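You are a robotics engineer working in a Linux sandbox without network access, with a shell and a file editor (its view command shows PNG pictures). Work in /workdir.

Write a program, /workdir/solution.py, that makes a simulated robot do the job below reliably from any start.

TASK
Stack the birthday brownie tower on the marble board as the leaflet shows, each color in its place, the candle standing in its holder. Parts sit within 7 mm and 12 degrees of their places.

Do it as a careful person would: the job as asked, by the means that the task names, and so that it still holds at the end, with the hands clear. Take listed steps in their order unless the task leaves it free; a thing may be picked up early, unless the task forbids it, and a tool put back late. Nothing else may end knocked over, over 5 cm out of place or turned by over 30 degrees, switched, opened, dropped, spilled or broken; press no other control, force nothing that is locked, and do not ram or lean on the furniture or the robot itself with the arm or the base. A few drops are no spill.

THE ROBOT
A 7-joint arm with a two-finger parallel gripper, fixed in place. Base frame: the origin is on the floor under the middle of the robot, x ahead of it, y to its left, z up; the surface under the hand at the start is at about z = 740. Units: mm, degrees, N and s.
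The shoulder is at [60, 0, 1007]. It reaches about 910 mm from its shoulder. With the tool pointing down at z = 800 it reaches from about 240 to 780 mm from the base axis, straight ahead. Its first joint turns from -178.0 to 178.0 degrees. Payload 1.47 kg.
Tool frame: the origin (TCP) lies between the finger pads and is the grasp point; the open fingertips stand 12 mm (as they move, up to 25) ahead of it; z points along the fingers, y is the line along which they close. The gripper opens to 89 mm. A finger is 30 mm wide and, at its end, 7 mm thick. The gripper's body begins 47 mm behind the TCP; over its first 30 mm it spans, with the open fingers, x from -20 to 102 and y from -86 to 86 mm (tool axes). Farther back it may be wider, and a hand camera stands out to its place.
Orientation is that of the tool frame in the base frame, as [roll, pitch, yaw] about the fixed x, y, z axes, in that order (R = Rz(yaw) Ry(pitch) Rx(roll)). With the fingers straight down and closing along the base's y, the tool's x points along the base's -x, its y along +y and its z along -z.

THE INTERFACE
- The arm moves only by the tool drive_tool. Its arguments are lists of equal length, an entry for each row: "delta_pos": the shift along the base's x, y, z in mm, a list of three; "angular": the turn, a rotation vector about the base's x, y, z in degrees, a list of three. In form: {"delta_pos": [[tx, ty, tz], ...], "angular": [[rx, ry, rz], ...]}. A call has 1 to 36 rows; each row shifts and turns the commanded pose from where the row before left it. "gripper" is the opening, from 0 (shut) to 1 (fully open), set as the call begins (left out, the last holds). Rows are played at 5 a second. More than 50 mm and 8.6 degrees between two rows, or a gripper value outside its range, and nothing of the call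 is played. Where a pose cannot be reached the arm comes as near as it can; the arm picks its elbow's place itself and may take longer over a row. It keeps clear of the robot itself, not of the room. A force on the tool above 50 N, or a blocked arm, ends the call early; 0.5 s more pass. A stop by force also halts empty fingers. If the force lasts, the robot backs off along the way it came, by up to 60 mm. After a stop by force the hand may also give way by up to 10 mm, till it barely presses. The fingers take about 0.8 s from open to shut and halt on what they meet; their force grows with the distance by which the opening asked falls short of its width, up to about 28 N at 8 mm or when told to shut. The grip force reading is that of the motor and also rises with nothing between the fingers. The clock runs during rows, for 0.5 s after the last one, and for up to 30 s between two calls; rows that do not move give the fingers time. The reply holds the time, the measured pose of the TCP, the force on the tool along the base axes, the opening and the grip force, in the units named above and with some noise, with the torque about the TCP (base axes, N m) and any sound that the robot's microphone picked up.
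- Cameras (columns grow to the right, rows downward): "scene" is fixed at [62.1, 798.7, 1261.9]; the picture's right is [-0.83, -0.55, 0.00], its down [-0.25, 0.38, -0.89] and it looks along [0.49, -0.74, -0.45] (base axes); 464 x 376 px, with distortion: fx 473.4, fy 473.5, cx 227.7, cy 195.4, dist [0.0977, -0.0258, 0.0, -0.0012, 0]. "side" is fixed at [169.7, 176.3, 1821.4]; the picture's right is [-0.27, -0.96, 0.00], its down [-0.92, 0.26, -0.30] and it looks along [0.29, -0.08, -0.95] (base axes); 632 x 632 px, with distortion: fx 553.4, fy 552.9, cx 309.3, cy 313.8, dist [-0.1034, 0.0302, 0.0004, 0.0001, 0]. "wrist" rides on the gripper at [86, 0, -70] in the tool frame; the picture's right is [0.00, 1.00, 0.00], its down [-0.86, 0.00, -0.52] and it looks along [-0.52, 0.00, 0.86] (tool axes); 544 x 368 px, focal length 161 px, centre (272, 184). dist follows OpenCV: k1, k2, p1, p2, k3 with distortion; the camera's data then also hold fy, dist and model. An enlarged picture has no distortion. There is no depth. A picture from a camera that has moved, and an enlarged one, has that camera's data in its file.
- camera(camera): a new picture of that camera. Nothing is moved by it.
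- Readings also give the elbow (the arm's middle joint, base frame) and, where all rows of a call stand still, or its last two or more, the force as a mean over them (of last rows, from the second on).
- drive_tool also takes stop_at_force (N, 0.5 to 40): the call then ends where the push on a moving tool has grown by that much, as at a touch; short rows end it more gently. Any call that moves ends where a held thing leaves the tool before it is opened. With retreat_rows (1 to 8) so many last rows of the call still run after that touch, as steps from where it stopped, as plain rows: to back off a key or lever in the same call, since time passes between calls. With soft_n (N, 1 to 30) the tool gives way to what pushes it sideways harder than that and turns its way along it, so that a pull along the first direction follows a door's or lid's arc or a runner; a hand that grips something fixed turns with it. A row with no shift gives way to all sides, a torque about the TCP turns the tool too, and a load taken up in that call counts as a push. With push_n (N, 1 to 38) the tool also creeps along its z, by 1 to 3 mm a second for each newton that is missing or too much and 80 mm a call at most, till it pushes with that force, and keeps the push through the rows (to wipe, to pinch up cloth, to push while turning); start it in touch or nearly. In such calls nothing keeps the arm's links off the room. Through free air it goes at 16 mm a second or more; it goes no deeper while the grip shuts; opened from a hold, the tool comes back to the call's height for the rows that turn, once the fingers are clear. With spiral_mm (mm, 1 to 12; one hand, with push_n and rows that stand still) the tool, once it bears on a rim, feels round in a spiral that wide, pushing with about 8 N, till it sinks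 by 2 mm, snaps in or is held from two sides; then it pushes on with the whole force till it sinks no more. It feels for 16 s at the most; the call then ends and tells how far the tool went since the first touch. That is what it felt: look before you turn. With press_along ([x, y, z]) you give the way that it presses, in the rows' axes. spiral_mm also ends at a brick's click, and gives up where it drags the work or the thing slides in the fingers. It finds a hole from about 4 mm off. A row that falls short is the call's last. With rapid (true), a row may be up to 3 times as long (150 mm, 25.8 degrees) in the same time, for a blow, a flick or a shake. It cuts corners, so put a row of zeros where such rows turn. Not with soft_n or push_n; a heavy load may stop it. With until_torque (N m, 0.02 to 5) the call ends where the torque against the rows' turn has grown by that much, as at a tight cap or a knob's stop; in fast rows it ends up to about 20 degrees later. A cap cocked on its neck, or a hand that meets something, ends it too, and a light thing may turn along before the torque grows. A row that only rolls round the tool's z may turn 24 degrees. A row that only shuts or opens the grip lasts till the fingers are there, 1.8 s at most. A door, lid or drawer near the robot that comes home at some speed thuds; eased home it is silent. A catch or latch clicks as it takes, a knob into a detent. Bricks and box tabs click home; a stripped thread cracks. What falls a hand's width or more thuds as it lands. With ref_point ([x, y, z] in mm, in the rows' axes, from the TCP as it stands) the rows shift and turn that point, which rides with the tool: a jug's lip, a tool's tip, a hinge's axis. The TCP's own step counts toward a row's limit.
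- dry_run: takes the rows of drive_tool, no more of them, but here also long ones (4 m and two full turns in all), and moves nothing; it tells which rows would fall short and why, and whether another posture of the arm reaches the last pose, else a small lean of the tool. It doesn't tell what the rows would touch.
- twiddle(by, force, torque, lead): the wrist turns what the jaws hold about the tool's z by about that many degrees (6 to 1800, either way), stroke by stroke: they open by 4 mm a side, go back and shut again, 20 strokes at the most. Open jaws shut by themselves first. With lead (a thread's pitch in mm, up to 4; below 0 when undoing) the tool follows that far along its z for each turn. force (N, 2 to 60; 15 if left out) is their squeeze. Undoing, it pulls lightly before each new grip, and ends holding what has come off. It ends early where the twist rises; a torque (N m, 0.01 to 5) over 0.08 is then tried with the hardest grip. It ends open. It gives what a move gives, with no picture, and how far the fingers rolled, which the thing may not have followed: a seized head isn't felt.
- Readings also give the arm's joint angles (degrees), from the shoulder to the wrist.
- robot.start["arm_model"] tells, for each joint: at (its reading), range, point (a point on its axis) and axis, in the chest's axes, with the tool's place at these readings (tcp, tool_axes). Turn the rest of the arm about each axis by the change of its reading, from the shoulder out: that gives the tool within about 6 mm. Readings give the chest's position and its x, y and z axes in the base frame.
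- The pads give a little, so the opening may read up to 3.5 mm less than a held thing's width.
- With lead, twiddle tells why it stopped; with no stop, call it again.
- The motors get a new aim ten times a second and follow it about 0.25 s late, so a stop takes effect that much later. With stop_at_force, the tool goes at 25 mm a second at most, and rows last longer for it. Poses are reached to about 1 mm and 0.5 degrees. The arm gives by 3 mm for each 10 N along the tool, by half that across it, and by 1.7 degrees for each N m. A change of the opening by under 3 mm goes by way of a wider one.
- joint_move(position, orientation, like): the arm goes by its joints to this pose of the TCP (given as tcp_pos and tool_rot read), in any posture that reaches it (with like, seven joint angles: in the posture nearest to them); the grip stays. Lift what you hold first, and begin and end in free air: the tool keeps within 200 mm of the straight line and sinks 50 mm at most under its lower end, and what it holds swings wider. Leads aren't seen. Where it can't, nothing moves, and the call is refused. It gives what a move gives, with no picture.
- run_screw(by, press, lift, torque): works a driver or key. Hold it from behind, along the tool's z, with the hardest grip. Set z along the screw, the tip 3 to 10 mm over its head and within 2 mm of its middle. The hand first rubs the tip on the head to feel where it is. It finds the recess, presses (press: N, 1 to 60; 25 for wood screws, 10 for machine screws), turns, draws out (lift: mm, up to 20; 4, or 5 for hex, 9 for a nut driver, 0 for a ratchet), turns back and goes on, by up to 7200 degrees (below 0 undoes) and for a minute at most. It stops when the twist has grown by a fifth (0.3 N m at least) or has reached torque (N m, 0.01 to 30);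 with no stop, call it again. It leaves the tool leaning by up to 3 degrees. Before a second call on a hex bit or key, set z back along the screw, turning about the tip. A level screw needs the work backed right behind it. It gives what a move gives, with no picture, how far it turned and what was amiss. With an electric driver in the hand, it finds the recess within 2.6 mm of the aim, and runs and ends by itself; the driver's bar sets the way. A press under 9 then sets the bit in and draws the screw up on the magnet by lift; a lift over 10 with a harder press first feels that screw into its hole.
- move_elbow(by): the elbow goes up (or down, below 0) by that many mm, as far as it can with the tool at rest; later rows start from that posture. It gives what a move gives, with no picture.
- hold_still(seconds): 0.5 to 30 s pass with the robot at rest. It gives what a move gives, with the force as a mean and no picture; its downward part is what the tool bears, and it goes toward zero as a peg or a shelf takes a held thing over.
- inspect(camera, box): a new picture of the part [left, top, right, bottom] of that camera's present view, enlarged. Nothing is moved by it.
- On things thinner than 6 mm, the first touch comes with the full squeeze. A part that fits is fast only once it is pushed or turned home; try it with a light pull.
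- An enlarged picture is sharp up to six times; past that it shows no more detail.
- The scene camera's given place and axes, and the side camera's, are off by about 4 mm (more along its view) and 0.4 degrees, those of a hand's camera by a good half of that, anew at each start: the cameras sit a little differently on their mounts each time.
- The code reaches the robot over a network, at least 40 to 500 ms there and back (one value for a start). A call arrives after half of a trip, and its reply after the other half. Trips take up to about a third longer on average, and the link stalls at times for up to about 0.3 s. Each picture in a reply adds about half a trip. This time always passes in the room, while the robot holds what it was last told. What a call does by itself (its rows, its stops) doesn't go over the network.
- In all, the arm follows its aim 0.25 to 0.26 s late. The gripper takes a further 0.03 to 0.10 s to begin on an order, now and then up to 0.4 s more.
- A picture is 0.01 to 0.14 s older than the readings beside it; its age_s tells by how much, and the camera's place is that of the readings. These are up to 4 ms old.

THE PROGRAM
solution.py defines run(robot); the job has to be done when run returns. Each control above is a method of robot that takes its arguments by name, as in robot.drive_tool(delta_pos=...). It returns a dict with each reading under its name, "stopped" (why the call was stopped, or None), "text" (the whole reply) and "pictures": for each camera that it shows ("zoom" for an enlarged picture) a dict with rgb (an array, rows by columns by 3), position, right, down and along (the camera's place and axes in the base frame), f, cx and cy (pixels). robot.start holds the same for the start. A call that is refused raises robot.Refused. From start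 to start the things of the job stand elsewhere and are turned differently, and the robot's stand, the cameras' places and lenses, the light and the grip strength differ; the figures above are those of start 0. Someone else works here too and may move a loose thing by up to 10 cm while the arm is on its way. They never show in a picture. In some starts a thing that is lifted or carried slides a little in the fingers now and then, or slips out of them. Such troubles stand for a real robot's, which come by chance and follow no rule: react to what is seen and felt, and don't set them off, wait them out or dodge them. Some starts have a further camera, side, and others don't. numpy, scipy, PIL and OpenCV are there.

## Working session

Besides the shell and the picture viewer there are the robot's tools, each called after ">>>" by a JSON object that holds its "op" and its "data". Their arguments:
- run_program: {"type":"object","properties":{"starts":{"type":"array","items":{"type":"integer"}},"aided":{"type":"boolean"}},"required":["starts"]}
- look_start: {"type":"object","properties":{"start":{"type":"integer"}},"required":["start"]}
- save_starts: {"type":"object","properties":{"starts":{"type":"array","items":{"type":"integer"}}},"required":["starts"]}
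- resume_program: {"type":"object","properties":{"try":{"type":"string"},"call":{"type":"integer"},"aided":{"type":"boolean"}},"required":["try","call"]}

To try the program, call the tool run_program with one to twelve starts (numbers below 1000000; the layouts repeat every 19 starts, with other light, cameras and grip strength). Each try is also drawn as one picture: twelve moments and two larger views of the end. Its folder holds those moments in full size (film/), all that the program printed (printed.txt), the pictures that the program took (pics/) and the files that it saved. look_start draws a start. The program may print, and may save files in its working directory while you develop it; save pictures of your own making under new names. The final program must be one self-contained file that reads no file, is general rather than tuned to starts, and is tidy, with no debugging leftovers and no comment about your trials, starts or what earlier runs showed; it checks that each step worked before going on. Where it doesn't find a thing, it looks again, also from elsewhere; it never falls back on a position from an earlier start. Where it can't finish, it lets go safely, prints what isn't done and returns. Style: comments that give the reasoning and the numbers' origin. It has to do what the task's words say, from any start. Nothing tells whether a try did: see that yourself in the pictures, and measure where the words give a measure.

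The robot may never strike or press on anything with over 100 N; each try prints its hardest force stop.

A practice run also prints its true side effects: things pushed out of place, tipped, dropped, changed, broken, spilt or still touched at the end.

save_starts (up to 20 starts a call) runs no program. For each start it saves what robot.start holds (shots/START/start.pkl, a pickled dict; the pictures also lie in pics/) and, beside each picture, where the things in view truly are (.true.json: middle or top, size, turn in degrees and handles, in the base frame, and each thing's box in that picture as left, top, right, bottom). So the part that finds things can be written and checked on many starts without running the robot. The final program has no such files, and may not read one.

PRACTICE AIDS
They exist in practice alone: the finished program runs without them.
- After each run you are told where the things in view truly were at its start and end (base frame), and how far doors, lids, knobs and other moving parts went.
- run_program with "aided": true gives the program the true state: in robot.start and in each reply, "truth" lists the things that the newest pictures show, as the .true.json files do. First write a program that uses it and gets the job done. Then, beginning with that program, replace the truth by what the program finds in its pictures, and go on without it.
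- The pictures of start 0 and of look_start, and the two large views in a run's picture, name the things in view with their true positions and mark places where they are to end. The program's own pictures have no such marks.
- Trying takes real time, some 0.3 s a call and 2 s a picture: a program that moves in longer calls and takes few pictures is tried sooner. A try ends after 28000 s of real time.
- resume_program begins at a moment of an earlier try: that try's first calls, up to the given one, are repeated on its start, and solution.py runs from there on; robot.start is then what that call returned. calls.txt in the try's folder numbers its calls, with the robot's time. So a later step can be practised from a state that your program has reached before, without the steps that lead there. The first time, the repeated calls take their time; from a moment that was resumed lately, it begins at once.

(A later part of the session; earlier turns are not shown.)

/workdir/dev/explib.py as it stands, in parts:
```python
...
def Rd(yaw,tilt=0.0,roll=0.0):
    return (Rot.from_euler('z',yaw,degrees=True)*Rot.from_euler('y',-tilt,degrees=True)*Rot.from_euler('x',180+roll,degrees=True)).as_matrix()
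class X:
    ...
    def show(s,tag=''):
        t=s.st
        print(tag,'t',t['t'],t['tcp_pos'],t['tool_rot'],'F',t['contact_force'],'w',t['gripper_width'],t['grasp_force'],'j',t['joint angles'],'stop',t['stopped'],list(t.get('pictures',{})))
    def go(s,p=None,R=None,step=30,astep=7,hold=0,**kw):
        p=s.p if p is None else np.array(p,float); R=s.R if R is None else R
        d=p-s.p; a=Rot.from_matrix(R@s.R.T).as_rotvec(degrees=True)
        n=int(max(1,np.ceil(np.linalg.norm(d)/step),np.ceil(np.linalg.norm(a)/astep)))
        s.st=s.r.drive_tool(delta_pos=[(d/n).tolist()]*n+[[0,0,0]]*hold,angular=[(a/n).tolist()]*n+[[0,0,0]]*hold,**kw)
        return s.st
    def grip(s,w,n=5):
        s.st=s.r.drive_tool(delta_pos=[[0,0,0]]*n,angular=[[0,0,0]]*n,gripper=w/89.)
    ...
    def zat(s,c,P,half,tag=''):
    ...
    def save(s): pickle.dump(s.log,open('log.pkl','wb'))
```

```bash
cd /workdir/runs/003_start0; ls; grep -v "would fall" printed.txt | cut -c1-260 | head -70
```

```text
calls.txt
film
film.png
log.pkl
pics
printed.txt
solution.py
start t 0.0 [402.3, -228.9, 1048.8] [180.0, 0.0, 180.0] F [-0.2, 0.0, -0.7] w 88.6 0.0 j [-41.3, -13.2, 6.7, 117.3, 1.6, 75.9, 144.8] stop None ['scene', 'wrist', 'side']
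['stopped', 'text', 't', 'tcp_pos', 'tool_rot', 'contact_force', 'wrist_torque', 'gripper_width', 'grasp_force', 'joint angles', 'elbow', 'chest position', 'chest axes', 'pictures', 'arm_model']
jm t 3.7 [480.0, -0.1, 979.7] [179.8, -0.1, 0.1] F [0.2, 0.0, -0.6] w 88.6 0.0 j [-2.2, -9.9, 2.1, 125.5, 0.2, 64.3, -0.3] stop None []
t: 3.7
tcp_pos: [480.0, -0.1, 979.7]
tool_rot: [179.8, -0.1, 0.1]
contact_force: [0.2, 0.0, -0.6]
wrist_torque: [0.03, 0.0, 0.0]
gripper_width: 88.6
grasp_force: 0.0
joint angles: [-2.2, -9.9, 2.1, 125.5, 0.2, 64.3, -0.3]
elbow: [63.8, 0.7, 1301.6]
chest position: [0.1, -0.1, 1007.1]
chest axes: [[1.0, 0.0, 0.0], [0.0, 1.0, 0.0], [0.0, 0.0, 1.0]]
['stopped', 'text', 'taken', 'pictures'] taken
zero t 5.6 [480.1, -0.3, 979.8] [179.8, -0.1, 0.0] F [-0.3, -0.1, 0.4] w 88.6 0.1 j [-2.2, -9.9, 2.1, 125.5, 0.2, 64.3, -0.2] stop None []
zero t 6.6 [480.1, -0.4, 979.8] [179.8, -0.1, 0.0] F [0.1, 1.0, 0.6] w 88.6 0.0 j [-2.2, -9.9, 2.1, 125.5, 0.2, 64.3, -0.2] stop None []
zero t 7.6 [480.1, -0.4, 979.8] [179.8, -0.1, 0.0] F [-0.3, 0.6, -0.8] w 88.6 0.0 j [-2.2, -9.9, 2.1, 125.5, 0.2, 64.3, -0.2] stop None []
t: 7.6
tcp_pos: [480.1, -0.4, 979.8]
tool_rot: [179.8, -0.1, 0.0]
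contact_force: [-0.3, 0.6, -0.8]
mean force: [-0.16, 0.14, -0.44]
wrist_torque: [0.02, -0.02, 0.01]
gripper_width: 88.6
grasp_force: 0.0
joint angles: [-2.2, -9.9, 2.1, 125.5, 0.2, 64.3, -0.2]
elbow: [63.8, 0.7, 1301.6]
joints allow a turn about the tool's z of: [180.0, -180.0]
chest position: [0.1, -0.1, 1007.1]
chest axes: [[1.0, 0.0, 0.0], [0.0, 1.0, 0.0], [0.0, 0.0, 1.0]]
go t 8.8 [500.0, 0.6, 929.4] [-179.7, 0.2, 0.0] F [-0.9, 0.1, 0.2] w 88.6 0.1 j [-2.2, -3.0, 2.1, 126.7, 0.5, 56.5, -0.3] stop None []
hold t 10.6 [499.8, 0.4, 929.6] [-179.7, 0.1, 0.0] F [0.3, 0.4, 0.5] w 88.6 0.0 j [-2.2, -3.2, 2.1, 126.9, 0.5, 56.4, -0.3] stop None []
go t 11.6 [499.7, 0.6, 930.9] [179.8, -0.2, 0.0] F [-0.3, 0.2, -0.7] w 88.6 0.1 j [-2.1, -3.5, 2.2, 127.1, 0.0, 56.2, 0.2] stop None []
cal t 13.0 [556.0, 1.3, 888.5] [179.9, 0.1, -0.1] F [-0.6, -0.5, 0.5] w 88.6 0.1 j [-1.9, 10.1, 2.2, 118.0, -0.6, 52.0, 0.7] stop None []
cal t 16.2 [567.2, -24.2, 886.4] [-179.8, 0.3, 60.4] F [-0.3, 0.4, 0.7] w 88.6 0.0 j [-8.7, 12.6, 6.4, 115.1, -2.0, 52.8, -61.7] stop None []
cal t 19.2 [598.8, -24.0, 887.9] [-179.8, -0.3, 119.7] F [1.3, -0.4, -0.5] w 88.6 0.0 j [-14.4, 18.4, 13.0, 107.3, -4.8, 55.2, -119.0] stop None []
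cal t 25.7 [569.8, 28.5, 889.0] [179.9, 0.3, -60.2] F [-0.1, -0.5, 0.8] w 88.6 0.0 j [8.1, 12.8, -5.2, 114.4, 1.7, 53.1, 62.1] stop None []
cal t 28.7 [598.4, 26.9, 887.2] [-180.0, 0.0, -119.8] F [-0.4, -0.2, 0.6] w 88.6 0.0 j [13.8, 18.1, -12.1, 107.7, 4.6, 54.7, 119.5] stop None []
cal t 33.6 [564.6, 1.5, 827.8] [180.0, 0.2, 0.1] F [-0.2, -0.5, -0.4] w 88.6 0.0 j [-2.6, 17.5, 2.9, 119.2, -1.2, 43.6, 1.0] stop None []
cal t 35.6 [504.1, 2.0, 890.4] [179.8, -20.4, 0.1] F [0.1, -0.8, -0.8] w 88.6 0.1 j [-2.6, -9.2, 3.0, 148.5, 0.5, 20.2, -0.1] stop None []
cal t 39.7 [583.1, 3.0, 825.8] [-179.8, 0.2, 90.1] F [-0.3, -0.5, 0.1] w 88.6 0.0 j [-2.0, 20.7, 2.6, 114.8, -1.6, 44.8, -88.6] stop None []
cal t 45.8 [582.4, 3.2, 826.6] [-179.9, 0.1, -139.0] F [0.9, -0.5, 0.6] w 88.6 0.2 j [-62.9, 92.6, 101.2, 108.8, -88.9, 101.3, -175.2] stop None []
grip89 t 50.0 [582.6, 1.3, 826.6] [180.0, -0.4, -139.1] F [-0.1, -0.7, -0.4] w 88.6 0.1 j [-62.7, 92.3, 101.1, 108.3, -88.7, 101.6, -175.4] stop None []
grip60 t 53.2 [582.6, 1.3, 826.6] [180.0, -0.4, -139.1] F [-0.5, 0.7, -0.6] w 60.0 0.1 j [-62.7, 92.3, 101.1, 108.3, -88.7, 101.6, -175.4] stop None []
grip42 t 56.5 [582.6, 1.3, 826.6] [180.0, -0.4, -139.1] F [0.1, -0.1, 0.5] w 42.1 0.1 j [-62.7, 92.3, 101.1, 108.3, -88.7, 101.6, -175.4] stop None []
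grip12 t 59.9 [582.6, 1.3, 826.6] [180.0, -0.4, -139.1] F [-0.1, 0.2, 0.3] w 11.8 0.0 j [-62.7, 92.3, 101.1, 108.3, -88.7, 101.6, -175.4] stop None []
grip0 t 63.0 [582.6, 1.2, 826.6] [180.0, -0.4, -139.1] F [-0.8, 0.1, 0.3] w 0.1 22.6 j [-62.7, 92.3, 101.1, 108.3, -88.7, 101.6, -175.4] stop None []
touch0 t 75.2 [399.8, -1.4, 764.7] [180.0, -0.4, -139.0] F [-0.7, 0.7, 1.9] w 0.1 18.4 j [-93.3, 95.4, 91.7, 147.9, -91.3, 95.8, -166.5] stop stopped in row 7: the force on the tool changed by as much as was asked; the commanded pose now lies on the row's line
touch12 t 81.5 [399.0, 0.3, 765.3] [-180.0, -0.4, -139.0] F [-0.3, 0.8, 0.2] w 12.0 0.0 j [-93.2, 94.6, 91.7, 148.1, -90.9, 95.2, -166.2] stop stopped in row 7: the force on the tool changed by as much as was asked; the commanded pose now lies on the row's lin
touch42 t 88.2 [400.9, 0.6, 764.0] [180.0, -0.4, -139.0] F [-1.1, 0.3, 0.2] w 41.9 0.0 j [-92.8, 93.8, 91.4, 147.7, -90.8, 94.4, -166.2] stop stopped in row 8: the force on the tool changed by as much as was asked; the commanded pose now lies on the row's line
touch50 t 94.6 [400.8, -0.8, 763.2] [-180.0, -0.4, -139.0] F [0.2, 0.7, 0.4] w 49.8 0.2 j [-93.1, 93.1, 91.1, 147.7, -90.6, 93.5, -166.4] stop stopped in row 8: the force on the tool changed by as much as was asked; the commanded pose now lies on the row's lin
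touch60 t 101.5 [400.1, -0.8, 761.2] [-180.0, -0.4, -139.0] F [0.2, 0.2, 1.3] w 60.0 0.2 j [-93.3, 92.2, 90.6, 147.8, -90.6, 92.6, -166.5] stop stopped in row 10: the force on the tool changed by as much as was asked; the commanded pose now lies on the row's l
touch89 t 109.1 [399.4, 0.4, 752.5] [-180.0, -0.4, -139.0] F [-0.5, 0.5, 0.8] w 88.9 0.4 j [-93.2, 92.2, 88.9, 148.0, -92.0, 91.7, -166.3] stop stopped in row 13: the force on the tool changed by as much as was asked; the commanded pose now lies on the row's l
```

```bash
cd /workdir; cat > dev/mont.py <<'E'
import pickle,sys,numpy as np,cv2
from PIL import Image
def mont(ims,out,cols=3,W=544,labels=None):
    cells=[]
    H=max(int(round(i.shape[0]*W/i.shape[1])) for i in ims)
    for k,im in enumerate(ims):
        h=int(round(im.shape[0]*W/im.shape[1]))
        c=np.zeros((H,W,3),np.uint8); c[:h]=cv2.resize(np.ascontiguousarray(im[...,:3]),(W,h),interpolation=cv2.INTER_AREA if W<im.shape[1] else cv2.INTER_CUBIC)
        if labels: cv2.putText(c,str(labels[k]),(4,16),0,0.5,(255,255,0),1)
        cells.append(c)
    while len(cells)%cols: cells.append(np.zeros_like(cells[0]))
    Image.fromarray(np.vstack([np.hstack(cells[i:i+cols]) for i in range(0,len(cells),cols)])).save(out)
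if __name__=='__main__':
    L=pickle.load(open(sys.argv[1],'rb')); idx=eval(sys.argv[2])
    mont([L[i]['pic']['rgb'] for i in idx],'/tmp/m.png',int(sys.argv[3]),int(sys.argv[4]) if len(sys.argv)>4 else 544,[f"{i} {L[i]['tag']}" for i in idx])
E
python3 dev/mont.py runs/003_start0/log.pkl "[0,1,2,5,6,7,10,14,18,11,15,17]" 3
```

```text
(no output)
```

View /tmp/m.png

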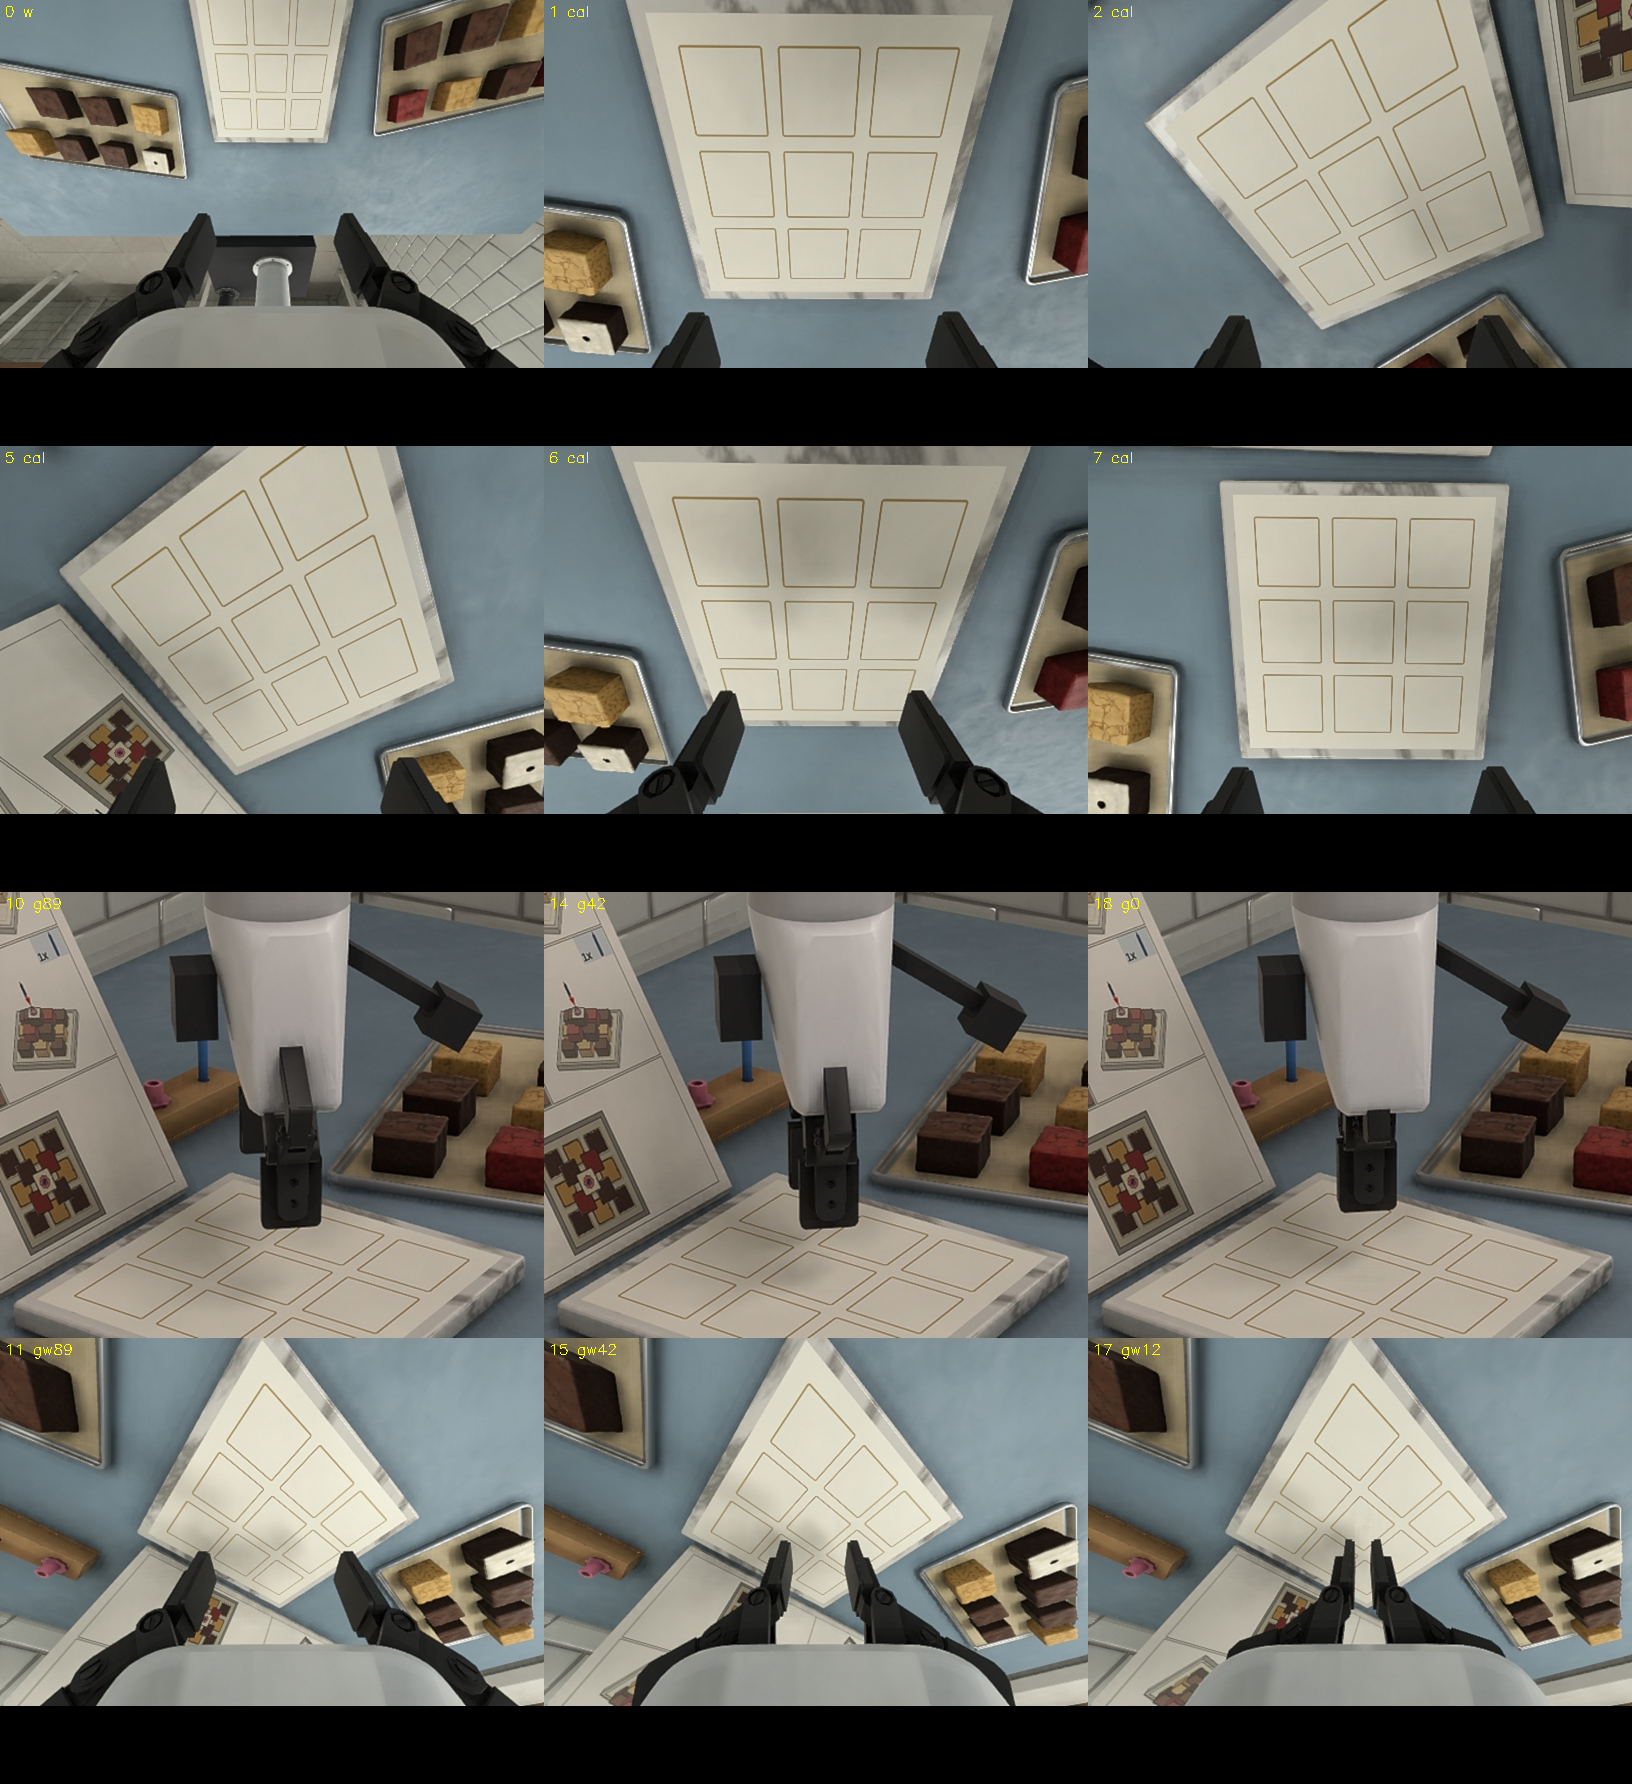

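```bash
cd /workdir; cat > dev/t1.py <<'E'
import pickle,numpy as np,cv2
from scipy.spatial.transform import Rotation as Rot
from scipy.optimize import least_squares
from scipy.ndimage import map_coordinates
L=[l for l in pickle.load(open('runs/003_start0/log.pkl','rb')) if l['tag']=='cal']
def proj(pic,m,P):
    A=np.array([pic['right'],pic['down'],pic['along']])
    U,_,V=np.linalg.svd(A); A=U@V
    v=((P-pic['position'])@A.T-m[:3])@Rot.from_rotvec(m[3:6],degrees=True).as_matrix()
    return v[:,:2]/v[:,2:]*pic['f']*(1+m[6])+[pic['cx']+m[7],pic['cy']+m[8]]
def model(b,pitch,half):
    P=[];T=[]
    for i in(-1,0,1):
        for j in(-1,0,1):
            for s in(-1,1):
                for t in np.linspace(-17,17,6):
                    P+= [(i*pitch+s*half,j*pitch+t),(i*pitch+t,j*pitch+s*half)]; T+=[(0,1),(1,0)]
    R=Rot.from_euler('z',b[3],degrees=True).as_matrix()
    return np.c_[P,np.zeros(len(P))]@R.T+b[:3], np.c_[T,np.zeros(len(P))]@R.T
for free in ([0,1,2,3,4,5,6,7,8,9,13,14],[0,1,2,3,4,5,6,7,8,9,10,11,12,13,14]):
  q=np.r_[584,2,758,-1,np.zeros(9),56,23.5]
  for it,rng in enumerate((10,6,4,4)):
    obs=[]
    for l in L:
        pic=l['pic']; im=pic['rgb'].astype(float); g=cv2.GaussianBlur(np.log((im[...,0]+10)/(im[...,2]+10)),(0,0),0.8)
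        P,T=model(q[:4],*q[13:]); u=proj(pic,q[4:13],P); t=proj(pic,q[4:13],P+T)-u; t/=np.linalg.norm(t,axis=1)[:,None]; n=t[:,::-1]*[1,-1]
        s=np.arange(-rng,rng+.01,.25)
        pr=0
        for a in(-2,-1,0,1,2):
            w=u[:,None]+s[None,:,None]*n[:,None]+a*t[:,None]
            pr=pr+map_coordinates(g,[w[...,1],w[...,0]],order=1,cval=0)/5
        k=pr.argmax(1); base=np.median(pr,1); h=pr.max(1)-base
        wt=np.clip(pr-base[:,None]-h[:,None]*.4,0,None)*(abs(s[None]-s[k][:,None])<3); c=(wt*s).sum(1)/(wt.sum(1)+1e-9)
        ok=(h>.06)&(abs(c)<rng-1.5)
        obs.append((ok,(u+c[:,None]*n)[ok],n[ok]))
    def res(z,split=False):
        qq=q.copy(); qq[free]=z
        P,T=model(qq[:4],*qq[13:])
        r=[((proj(l['pic'],qq[4:13],P[ok])-w)*n).sum(1) for l,(ok,w,n) in zip(L,obs)]
        return r if split else np.concatenate(r)
    r=least_squares(res,q[free],loss='soft_l1',f_scale=.3,x_scale='jac'); q[free]=r.x
  print(np.round(q,3)); print([(len(a),round(float(np.median(abs(a))),3)) for a in res(r.x,True)])
for l in L:
    p=l['pic'];R=Rot.from_euler('xyz',l['st']['tool_rot'],degrees=True).as_matrix()
    print(np.round(R.T@(p['position']-l['st']['tcp_pos']),2),np.round(R.T@p['along'],4),np.round(R.T@p['right'],4),p['f'],p['cx'],p['cy'])
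E
python3 dev/t1.py
```

```text
[ 5.83619e+02  1.77900e+00  7.57141e+02 -2.40000e-01 -2.57300e+00
 -8.35000e-01 -2.93300e+00 -1.29000e-01  1.82000e-01 -7.60000e-02
  0.00000e+00  0.00000e+00  0.00000e+00  5.71290e+01  2.35570e+01]
[(185, 0.102), (199, 0.147), (202, 0.044), (195, 0.071), (195, 0.12), (173, 0.095), (203, 0.109), (165, 0.112), (185, 0.096)]
[ 5.83622e+02  1.77500e+00  7.57076e+02 -3.17000e-01 -2.75700e+00
 -1.24700e+00 -2.56800e+00 -9.80000e-02  1.00000e-01  4.00000e-03
 -1.00000e-03 -5.74000e-01 -6.31000e-01  5.71120e+01  2.35500e+01]
[(185, 0.126), (197, 0.134), (203, 0.043), (196, 0.099), (194, 0.124), (173, 0.106), (203, 0.104), (165, 0.104), (185, 0.087)]
[ 85.08   1.27 -69.55] [-5.161e-01  2.000e-04  8.564e-01] [1.3e-03 1.0e+00 6.0e-04] 282.5 273.8 261.1
[ 84.98   0.38 -69.65] [-0.517  -0.0014  0.856 ] [-4.000e-04  9.999e-01  1.400e-03] 282.5 270.2 264.6
[ 85.17  -0.57 -69.55] [-5.172e-01  2.000e-04  8.559e-01] [-9.e-04  1.e+00 -8.e-04] 282.5 272.0 262.9
[ 86.29   0.54 -69.05] [-0.5183  0.0013  0.8552] [3.5e-03 1.0e+00 6.0e-04] 282.5 272.0 264.6
[ 86.38  -0.49 -69.4 ] [-0.518   0.0021  0.8554] [ 0.0026  1.     -0.001 ] 281.9 272.9 261.0
[ 85.96   0.85 -69.9 ] [-0.5164  0.0013  0.8563] [ 8.0e-04  1.0e+00 -1.1e-03] 211.8 273.3 206.3
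[ 85.05   1.04 -69.19] [-0.5178 -0.0014  0.8555] [5.e-04 1.e+00 2.e-03] 282.5 273.8 269.9
[ 84.46   0.   -69.6 ] [-5.151e-01 -3.000e-04  8.571e-01] [-3.e-04  1.e+00  1.e-04] 211.8 270.7 181.4
[ 86.41  -0.43 -69.35] [-0.5178  0.0011  0.8554] [ 0.      1.     -0.0012] 211.8 274.6 181.4
```

```bash
cd /workdir; cat > dev/e2.py <<'E'
def run(robot):
    x=X(robot)
    x.st=robot.joint_move(position=[480,0,980],orientation=[180,0,0],like=[0,-10,0,90,0,90,0])
    def sh(tag): print(tag,x.st['t'],x.st['tcp_pos'],x.st['tool_rot'],x.st['contact_force'],x.st.get('mean force'))
    def hold(t=.5): x.st=robot.hold_still(seconds=t); sh('  hold')
    x.go([580,20,880],Rd(30)); sh('go')
    for i in range(4): hold()
    for d in [[.3,0,0]]*5+[[-.3,0,0]]*5+[[0,.3,0]]*4+[[0,-.3,0]]*4+[[0,0,-1]]*4:
        x.st=robot.drive_tool(delta_pos=[d,[0,0,0]],angular=[[0,0,0]]*2); sh(str(d))
    for tgt,yaw in (([620,-50,860],-30),([560,40,870],80)):
        x.go(tgt,Rd(yaw),hold=2); sh('go')
        for i in range(4):
            x.go(tgt,Rd(yaw),hold=2); sh('  fix')
        for i in range(4):
            x.st=robot.drive_tool(delta_pos=[[0,0,-2]]*3+[[0,0,0]],angular=[[0,0,0]]*4); sh('  down')
    B=np.array([584,2,758.])
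    for yaw,d,h,tl in [(90,-30,110,0),(0,-30,110,0),(0,-100,110,30),(-45,-20,70,0),(-90,-30,110,0),(-90,-100,110,30),(-90,60,130,-25),(0,-30,220,0)]:
        R=Rd(yaw,tl)
        x.go(B+[d*np.cos(np.radians(yaw)),d*np.sin(np.radians(yaw)),h],R); x.show('cal'); hold(1)
        x.zat('wrist',B,115 if h>100 else 140,'cal')
    # gripper shape
    x.go([450,0,900],Rd(-60))
    for w in (89,50,12):
        x.grip(w,6); x.zat('scene',x.p+[0,0,20],36,f'g{w}')
    x.go([450,0,900],Rd(30))
    for w in (89,50,12):
        x.grip(w,6); x.zat('scene',x.p+[0,0,20],36,f'g{w}')
    x.zat('scene',x.p+[0,0,140],110,f'g')
    x.go([450,0,900],Rd(120)); x.zat('scene',x.p+[0,0,140],110,f'g')
    x.go([450,0,900],Rd(0))
    x.go([600,-150,950],Rd(0))
    for r in (740,770,800,830,860,890,920):
        out=[]
        for tl in (0,10,20,30,40,50):
            d=np.array([r,-100,790])-x.p; a=Rot.from_matrix(Rd(0,tl)@x.R.T).as_rotvec(degrees=True)
            o=robot.dry_run(delta_pos=[d.tolist()],angular=[a.tolist()])
            out.append(str(o['would fall short'])[:60])
        print(r,out)
    print(o['text'])
    x.save()
E
cat dev/explib.py dev/e2.py > solution.py
```

```text
(no output)
```

>>> {"op": "run_program", "data": {"starts": [0]}}

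```text
start 0: the program crashed; ended at 141 s after 90 calls; force stops 0; side effects: none; picture: runs/004_start0/film.png
truly, at the start (base frame, mm): marble board middle [584.0, 2.0, 749.0], turned -91.0 degrees; fudge brownie middle [458.0, 292.0, 758.0], turned -101.0 degrees; blondie middle [648.0, -344.0, 758.0], turned -76.0 degrees; blondie middle [482.0, 436.0, 758.0], turned -98.0 degrees; blondie middle [556.0, -291.0, 758.0], turned -79.0 degrees; blondie middle [520.0, 207.0, 758.0], turned -103.0 degrees; fudge brownie middle [613.0, -202.0, 758.0], turned -73.0 degrees; fudge brownie middle [545.0, 351.0, 758.0], turned -98.0 degrees; fudge brownie middle [574.0, -362.0, 758.0], turned -76.0 degrees; fudge brownie middle [470.0, 364.0, 758.0], turned -96.0 degrees; red velvet square middle [591.0, -433.0, 758.0], turned -76.0 degrees; fudge brownie middle [533.0, 279.0, 758.0], turned -95.0 degrees; fudge brownie middle [630.0, -273.0, 758.0], turned -79.0 degrees; red velvet square middle [539.0, -220.0, 758.0], turned -76.0 degrees; iced square middle [445.0, 220.0, 758.0], turned -100.0 degrees; candle holder middle [788.0, -157.0, 762.0], turned -93.0 degrees
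truly, at the end (base frame, mm): marble board middle [584.0, 2.0, 749.0], turned -91.0 degrees; fudge brownie middle [458.0, 292.0, 758.0], turned -101.0 degrees; blondie middle [648.0, -344.0, 758.0], turned -76.0 degrees; blondie middle [482.0, 436.0, 758.0], turned -98.0 degrees; blondie middle [556.0, -291.0, 758.0], turned -79.0 degrees; blondie middle [520.0, 207.0, 758.0], turned -103.0 degrees; fudge brownie middle [613.0, -202.0, 758.0], turned -73.0 degrees; fudge brownie middle [545.0, 351.0, 758.0], turned -98.0 degrees; fudge brownie middle [574.0, -362.0, 758.0], turned -76.0 degrees; fudge brownie middle [470.0, 364.0, 758.0], turned -96.0 degrees; red velvet square middle [591.0, -433.0, 758.0], turned -76.0 degrees; fudge brownie middle [533.0, 279.0, 758.0], turned -95.0 degrees; fudge brownie middle [630.0, -273.0, 758.0], turned -79.0 degrees; red velvet square middle [539.0, -220.0, 758.0], turned -76.0 degrees; iced square middle [445.0, 220.0, 758.0], turned -100.0 degrees; candle holder middle [788.0, -157.0, 762.0], turned -93.0 degrees
down 65.7 [560.4, 39.2, 857.9] [-179.7, -0.1, 79.9] [0.2, 0.2, 0.5] None
  down 67.3 [560.7, 39.2, 852.5] [-179.7, -0.1, 79.9] [0.1, 0.5, -0.9] None
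  down 68.9 [561.0, 39.1, 846.4] [-179.7, -0.1, 79.9] [-0.2, 0.4, -0.4] None
cal t 70.3 [583.2, -28.1, 869.3] [-179.7, -0.1, 89.9] F [-0.8, 0.0, 0.4] w 88.6 0.1 j [-12.4, 16.9, 9.9, 112.4, -3.6, 51.2, -90.5] stop None []
  hold 72.1 [583.3, -28.6, 869.3] [-179.8, 0.0, 89.7] [0.4, 0.1, -0.2] [0.18, -0.18, -0.28]
cal t 76.0 [553.7, 2.2, 866.4] [180.0, 0.1, -0.1] F [0.0, -0.1, -0.1] w 88.6 0.1 j [-0.7, 11.7, 0.9, 120.0, -0.3, 48.4, 0.5] stop None []
  hold 77.8 [553.8, 2.4, 866.5] [-180.0, 0.1, 0.1] [-0.1, 0.8, -0.2] [0.37, 0.08, -0.1]
cal t 80.2 [484.2, 2.3, 868.2] [179.7, -30.1, 0.1] F [0.6, -1.3, 0.6] w 88.6 0.1 j [-1.8, -10.2, 1.9, 161.0, -2.1, -0.9, 2.2] stop None []
  hold 82.1 [484.2, 2.3, 868.2] [179.7, -30.1, 0.1] [-0.3, -0.9, 0.2] [-0.08, 0.13, -0.14]
cal t 84.9 [568.8, 15.0, 827.2] [180.0, 0.1, -45.1] F [-0.6, -0.1, 0.2] w 88.6 0.0 j [-11.1, 18.6, 13.4, 118.3, -6.0, 43.8, 51.0] stop None []
  hold 86.7 [568.8, 15.1, 827.5] [-179.9, 0.0, -44.9] [-0.9, 0.6, 0.1] [0.11, 0.1, 0.21]
cal t 89.3 [584.3, 31.9, 868.2] [179.9, -0.2, -90.2] F [-0.5, -0.3, -0.7] w 88.6 0.1 j [-3.2, 17.1, 7.3, 112.3, -3.0, 50.8, 95.8] stop None []
  hold 91.1 [584.3, 31.8, 868.5] [180.0, -0.1, -90.0] [-0.1, 0.2, 0.9] [-0.22, -0.06, 0.25]
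cal t 93.6 [584.0, 101.6, 868.1] [-180.0, -30.1, -90.0] F [-0.5, 0.2, -0.8] w 88.6 0.1 j [18.7, 26.5, 3.8, 100.0, -31.6, 69.2, 127.8] stop None []
  hold 95.4 [584.5, 101.7, 868.1] [180.0, -30.0, -90.0] [0.2, 0.5, 0.1] [-0.05, 0.16, -0.19]
cal t 98.4 [582.9, -57.5, 887.6] [180.0, 25.1, -90.2] F [-0.2, 0.8, 0.1] w 88.6 0.0 j [-21.3, 20.3, 6.3, 105.6, 24.8, 63.4, 61.9] stop None []
  hold 100.2 [582.9, -57.4, 887.6] [-180.0, 25.1, -90.1] [-0.1, 0.4, -0.2] [-0.1, 0.18, 0.11]
cal t 104.2 [553.4, 2.7, 977.6] [179.9, 0.2, -0.1] F [0.0, -0.3, -0.6] w 88.6 0.1 j [-14.4, 4.4, 15.3, 110.1, -1.4, 65.8, 1.4] stop None []
  hold 106.0 [553.7, 2.5, 978.1] [-180.0, 0.0, -0.1] [-0.1, -0.1, 0.0] [0.21, 0.03, 0.09]
Traceback (most recent call last):
  File "solution.py", line 76, in run
    out.append(str(o['would fall short'])[:60])
                   ~^^^^^^^^^^^^^^^^^^^^
KeyError: 'would fall short'
```

```bash
cd /workdir/runs/004_start0; head -48 printed.txt | cut -c1-100; ls pics | grep png | tr '\n' ' '; cd /workdir; cat > dev/ld.py <<'E'
import glob,json,numpy as np
from PIL import Image
def load(run):
    out=[]
    for f in sorted(glob.glob(f'{run}/pics/*.png')):
        d=json.load(open(f[:-4]+'.json')); d={k:(np.array(v) if isinstance(v,list) else v) for k,v in d.items()}
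        d['rgb']=np.array(Image.open(f).convert('RGB')); d['name']=f.split('/')[-1][:-4]; out.append(d)
    return out
E
python3 - <<'E'
import re,sys
sys.path.insert(0,'dev')
s=open('dev/t1.py').read()
s=s.replace("L=[l for l in pickle.load(open('runs/003_start0/log.pkl','rb')) if l['tag']=='cal']","from ld import load\nL=[dict(pic=p) for p in load('runs/004_start0')[3:11]]")
s=s.replace("[pic['cx']+m[7],pic['cy']+m[8]]","[pic['cx']+m[7]-.5,pic['cy']+m[8]-.5]").split("for l in L:\n    p=l")[0]
exec(s)
for l in L: print(l['pic']['position'],l['pic']['right'],l['pic']['along'])
from mont import mont
P=load('runs/004_start0')[11:]
mont([p['rgb'] for p in P],'/tmp/m.png',3,500)
E
```

```text
go 5.7 [580.3, 20.0, 879.5] [-179.7, 0.0, 29.9] [-0.2, 0.0, -0.7] None
  hold 7.0 [579.9, 19.9, 879.3] [-179.7, 0.0, 30.0] [-0.4, 0.2, -0.3] [0.03, 0.31, 0.18]
  hold 8.3 [579.9, 19.9, 879.4] [-179.7, 0.0, 30.0] [-0.3, 0.6, -0.8] [-0.13, 0.12, -0.37]
  hold 9.6 [579.9, 19.9, 879.4] [-179.7, 0.0, 30.0] [0.7, 0.2, -1.4] [-0.35, -0.16, 0.04]
  hold 10.9 [579.9, 19.9, 879.4] [-179.7, 0.0, 30.0] [-0.3, -1.3, -0.9] [0.02, 0.11, 0.02]
[0.3, 0, 0] 12.1 [579.9, 19.9, 879.4] [-179.7, 0.0, 30.0] [-0.4, -0.8, 0.0] None
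[0.3, 0, 0] 13.3 [579.9, 19.9, 879.4] [-179.7, 0.0, 30.0] [0.9, 0.0, 0.3] None
[0.3, 0, 0] 14.5 [579.9, 19.9, 879.4] [-179.7, 0.0, 30.0] [-0.7, -0.3, 0.2] None
[0.3, 0, 0] 15.7 [581.3, 19.5, 879.4] [-179.7, 0.0, 30.0] [0.4, 0.4, 0.7] None
[0.3, 0, 0] 16.9 [581.3, 19.5, 879.5] [-179.7, 0.0, 30.0] [0.3, -0.4, -0.1] None
[-0.3, 0, 0] 18.1 [581.3, 19.5, 879.5] [-179.7, 0.0, 30.0] [0.2, -0.3, 0.4] None
[-0.3, 0, 0] 19.3 [581.3, 19.5, 879.5] [-179.7, 0.0, 30.0] [-0.1, -1.4, -0.7] None
[-0.3, 0, 0] 20.6 [581.3, 19.5, 879.5] [-179.7, 0.0, 30.0] [0.8, -0.2, 0.6] None
[-0.3, 0, 0] 21.8 [581.3, 19.5, 879.5] [-179.7, 0.0, 30.0] [0.3, 1.3, -0.1] None
[-0.3, 0, 0] 23.0 [580.1, 19.9, 879.4] [-179.7, 0.0, 30.0] [-0.2, -0.1, 0.5] None
[0, 0.3, 0] 24.2 [580.1, 19.9, 879.4] [-179.7, 0.0, 30.0] [0.1, -0.1, -0.4] None
[0, 0.3, 0] 25.4 [580.1, 19.9, 879.4] [-179.7, 0.0, 30.0] [0.0, -0.2, 0.1] None
[0, 0.3, 0] 26.6 [580.1, 19.9, 879.4] [-179.7, 0.0, 30.0] [0.6, -0.2, -0.5] None
[0, 0.3, 0] 27.8 [580.3, 21.4, 879.5] [-179.7, 0.0, 30.0] [0.4, -0.2, 0.1] None
[0, -0.3, 0] 29.0 [580.3, 21.3, 879.5] [-179.7, 0.0, 30.0] [-0.5, -0.4, -0.1] None
[0, -0.3, 0] 30.2 [580.0, 19.9, 879.5] [-179.7, 0.0, 30.0] [0.6, 0.2, 0.0] None
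[0, -0.3, 0] 31.4 [580.0, 20.0, 879.5] [-179.7, 0.0, 30.0] [0.2, -0.4, 0.1] None
[0, -0.3, 0] 32.6 [580.0, 20.0, 879.5] [-179.7, 0.0, 30.0] [-0.3, -0.4, 0.3] None
[0, 0, -1] 33.8 [579.9, 19.9, 878.4] [-179.7, 0.0, 30.0] [-0.1, -1.0, 0.3] None
[0, 0, -1] 35.0 [579.9, 19.7, 877.2] [-179.7, 0.0, 30.0] [-0.2, -0.8, -0.7] None
[0, 0, -1] 36.2 [579.9, 19.9, 876.2] [-179.7, 0.0, 30.0] [-0.1, 0.0, -0.1] None
[0, 0, -1] 37.4 [579.9, 19.8, 875.2] [-179.7, 0.0, 30.0] [-0.4, 0.0, 0.5] None
go 40.4 [621.7, -50.8, 861.4] [-179.9, 0.1, -30.0] [0.6, -0.2, -0.2] [0.17, 0.28, 0.35]
  fix 41.8 [619.2, -49.8, 858.4] [180.0, 0.1, -30.0] [-0.1, 0.0, -0.6] [-0.06, -0.4, 0.08]
  fix 43.2 [619.3, -50.3, 859.8] [179.8, -0.4, -30.0] [0.0, 0.5, 0.3] [-0.04, 0.12, -0.01]
  fix 44.7 [620.1, -50.2, 860.0] [-179.9, 0.1, -30.0] [0.9, 0.1, -0.5] [0.26, -0.23, 0.15]
  fix 46.1 [620.3, -50.0, 861.2] [-179.9, 0.1, -30.0] [-0.6, -0.2, -0.7] [-0.2, -0.04, 0.27]
  down 47.7 [620.0, -49.8, 855.2] [-179.9, 0.1, -30.0] [1.1, -0.5, 0.4] None
  down 49.3 [619.8, -49.3, 848.6] [180.0, 0.1, -30.0] [0.3, -0.5, 0.2] None
  down 50.9 [620.3, -50.4, 842.9] [-179.9, 0.1, -30.0] [0.0, -0.7, -0.1] None
  down 52.5 [620.2, -49.6, 836.7] [-179.9, 0.1, -30.0] [-0.1, 0.3, -0.2] None
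go 56.9 [559.0, 39.9, 870.4] [179.9, 0.0, 80.1] [0.7, 0.6, -0.1] [-0.08, 0.42, 0.05]
  fix 58.3 [559.8, 40.3, 869.2] [179.9, 0.0, 80.1] [0.8, 0.3, -0.5] [0.12, -0.17, 0.23]
  fix 59.7 [560.0, 40.4, 870.3] [179.9, 0.0, 80.1] [-0.6, 0.1, -0.1] [-0.26, 0.04, -0.14]
  fix 61.1 [559.9, 40.4, 870.3] [179.9, 0.0, 80.1] [-0.9, 0.0, -0.4] [0.02, -0.26, 0.06]
  fix 62.5 [560.6, 39.4, 869.6] [-179.7, -0.1, 79.9] [0.3, -0.3, 1.1] [0.05, -0.01, -0.03]
  down 64.1 [560.6, 39.4, 863.8] [-179.7, -0.1, 79.9] [-0.2, 0.5, 0.2] None
  down 65.7 [560.4, 39.2, 857.9] [-179.7, -0.1, 79.9] [0.2, 0.2, 0.5] None
  down 67.3 [560.7, 39.2, 852.5] [-179.7, -0.1, 79.9] [0.1, 0.5, -0.9] None
  down 68.9 [561.0, 39.1, 846.4] [-179.7, -0.1, 79.9] [-0.2, 0.4, -0.4] None
cal t 70.3 [583.2, -28.1, 869.3] [-179.7, -0.1, 89.9] F [-0.8, 0.0, 0.4] w 88.6 0.1 j [-12.4, 16.9, 
  hold 72.1 [583.3, -28.6, 869.3] [-179.8, 0.0, 89.7] [0.4, 0.1, -0.2] [0.18, -0.18, -0.28]
cal t 76.0 [553.7, 2.2, 866.4] [180.0, 0.1, -0.1] F [0.0, -0.1, -0.1] w 88.6 0.1 j [-0.7, 11.7, 0.9,
000_scene.png 000_side.png 000_wrist.png 061_zoom.png 065_zoom.png 069_zoom.png 072_zoom.png 076_zoom.png 080_zoom.png 083_zoom.png 088_zoom.png 091_zoom.png 094_zoom.png 096_zoom.png 100_zoom.png 102_zoom.png 105_zoom.png 106_zoom.png 108_zoom.png [ 5.83449e+02  1.84300e+00  7.57426e+02 -8.44000e-01 -2.04900e+00
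 -1.04300e+00 -2.42400e+00 -9.40000e-02 -1.87000e-01  4.67000e-01
  0.00000e+00  0.00000e+00  0.00000e+00  5.69360e+01  2.34750e+01]
[(189, 0.077), (189, 0.064), (188, 0.088), (174, 0.071), (201, 0.067), (196, 0.107), (127, 0.082), (148, 0.051)]
[ 5.83453e+02  1.84200e+00  7.57424e+02 -8.45000e-01 -1.99300e+00
 -9.69000e-01 -2.48100e+00 -1.07000e-01 -1.50000e-01  4.72000e-01
  0.00000e+00  2.62000e-01  1.76000e-01  5.69210e+01  2.34690e+01]
[(189, 0.085), (190, 0.061), (188, 0.084), (172, 0.07), (201, 0.073), (196, 0.106), (128, 0.065), (149, 0.044)]
[583.4  56.4 938.9] [ 1.     -0.0032 -0.0041] [-0.0052 -0.5158 -0.8567]
[639.4   1.7 935.7] [ 0.0034 -1.     -0.0014] [-5.189e-01 -6.000e-04 -8.548e-01]
[523.    1.6 970.9] [ 0.0012 -1.      0.0035] [-0.0184 -0.0035 -0.9998]
[629.1 -46.3 896.9] [-0.7051 -0.7091 -0.002 ] [-0.3656  0.366  -0.8558]
[584.1 -54.3 938.1] [-1.e+00 -9.e-04 -0.e+00] [-4.000e-04  5.159e-01 -8.566e-01]
[584.   61.8 970.8] [-1.e+00 -7.e-04 -2.e-04] [ 2.000e-04  2.040e-02 -9.998e-01]
[ 582.2 -165.6  913.9] [-1.e+00  5.e-04 -1.e-04] [ 4.000e-04  8.319e-01 -5.549e-01]
[ 639.1    1.4 1047.6] [-3.e-04 -1.e+00 -4.e-04] [-5.172e-01  4.000e-04 -8.559e-01]
```

View /tmp/m.png

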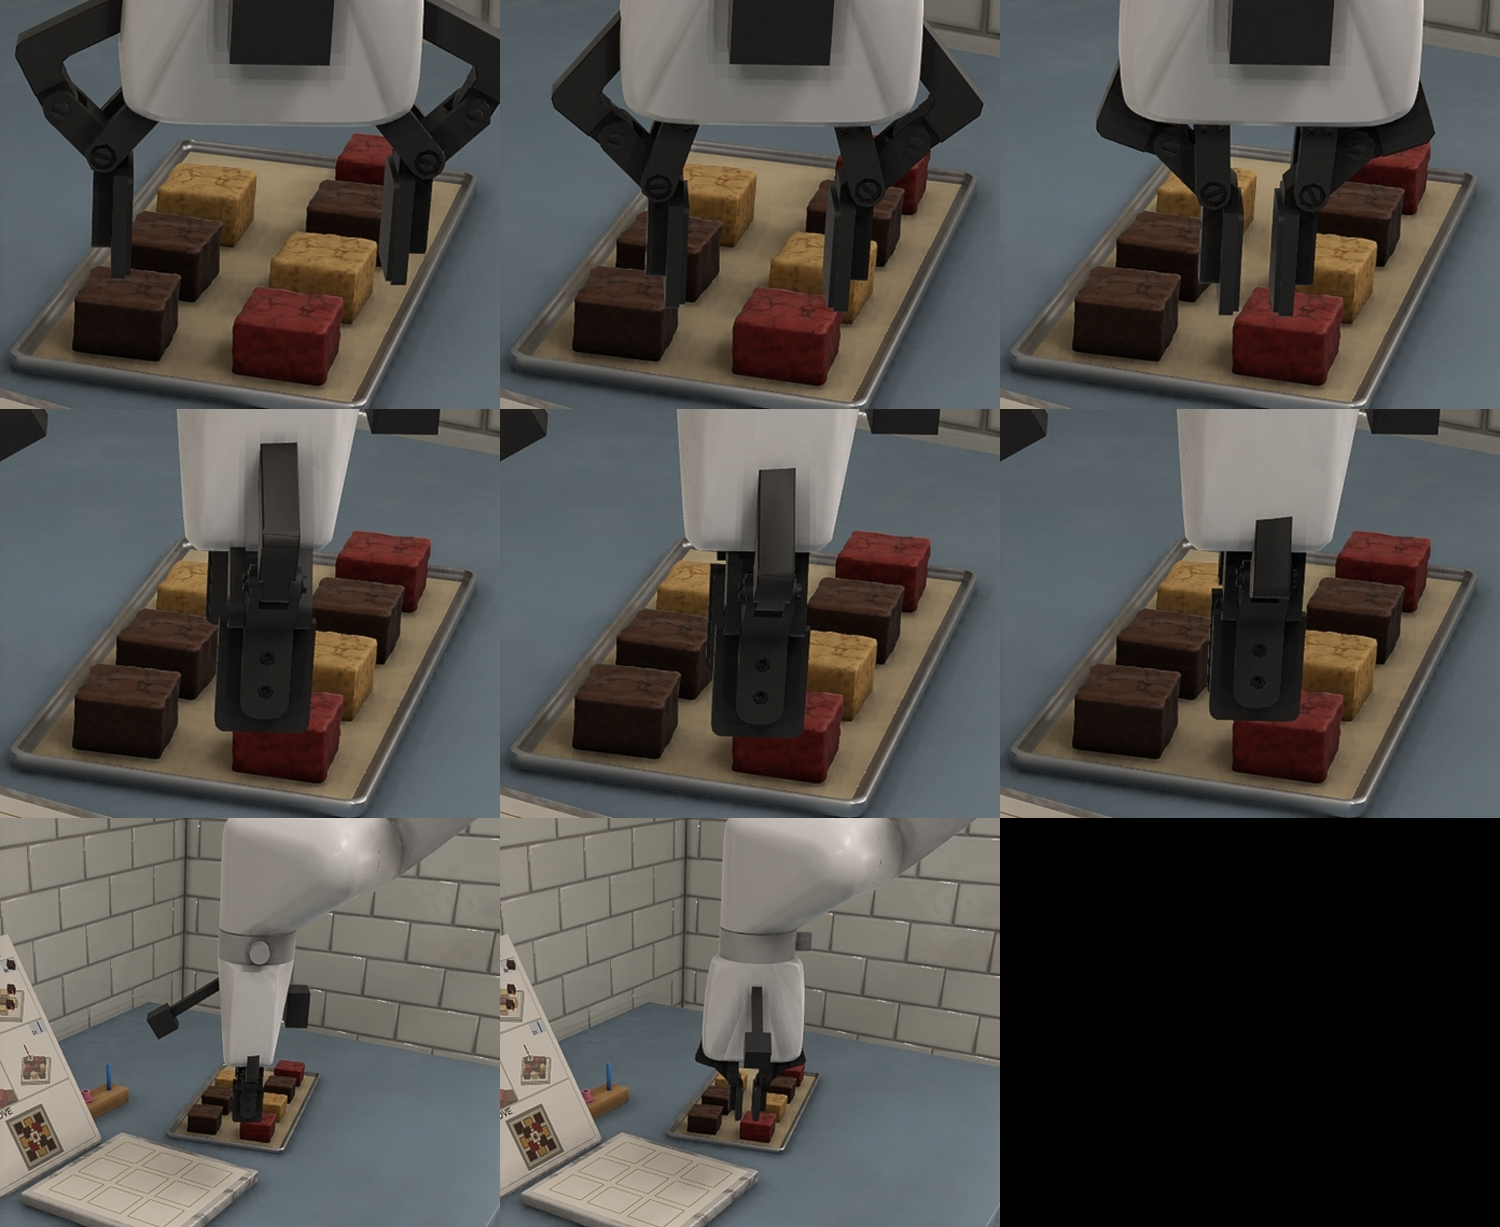

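```bash
cd /workdir; cat > dev/e3.py <<'E'
def run(robot):
    x=X(robot)
    x.st=robot.joint_move(position=[480,0,980],orientation=[180,0,0],like=[0,-10,0,90,0,90,0])
    def hold(t=.5): x.st=robot.hold_still(seconds=t)
    T={t['name']:t for t in robot.start['truth']}
    B=np.array(T['marble board']['centre'])+[0,0,9.]
    for yaw,d,h,tl in [(90,-30,110,0),(90,-100,110,30),(0,-30,110,0),(0,-100,110,30),(-45,-20,70,0),(-90,-30,110,0),(-90,-100,110,30),(-90,60,130,-25),(0,-30,220,0)]:
        R=Rd(yaw,tl)
        x.go(B+[d*np.cos(np.radians(yaw)),d*np.sin(np.radians(yaw)),h],R); hold(1)
        x.zat('wrist',B,115 if h>100 else 140,'cal')
    H=np.array(T['candle holder']['centre']); a=np.radians(T['candle holder']['yaw']); C=H+50*np.array([np.cos(a),np.sin(a),0])
    x.go([600,-150,950],Rd(0))
    for r in (740,770,800,830,860,890,920):
        out=[]
        for tl in (0,10,20,30,40,50):
            d=np.array([r,-100,790])-x.p; a=Rot.from_matrix(Rd(0,tl)@x.R.T).as_rotvec(degrees=True)
            o=robot.dry_run(delta_pos=[d.tolist()],angular=[a.tolist()])
            out.append('would fall short' not in o)
        print(r,out)
    print(o['text'])
    for yaw,d,h,tl in [(0,-60,110,20),(0,-20,110,20),(-90,-20,110,0),(-90,30,90,0),(-45,0,90,0)]:
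        x.go((H+C)/2+[d*np.cos(np.radians(yaw)),d*np.sin(np.radians(yaw)),h],Rd(yaw,tl)); hold(1); x.show()
        x.zat('wrist',H,31,'H'); x.zat('wrist',C+[0,0,25],31,'C')
    x.go([600,-150,950],Rd(0))
    I=np.array(T['iced square']['centre'])
    for yaw,d,h,tl in [(0,-60,60,0),(0,0,60,0),(60,0,60,0)]:
        x.go(I+[0,0,150],Rd(yaw,tl))
        x.go(I+[d*np.cos(np.radians(yaw)),d*np.sin(np.radians(yaw)),h],Rd(yaw,tl)); hold(1); x.show()
        x.zat('wrist',I,45,'I')
    x.save()
E
cat dev/explib.py dev/e3.py > solution.py
```

```text
(no output)
```

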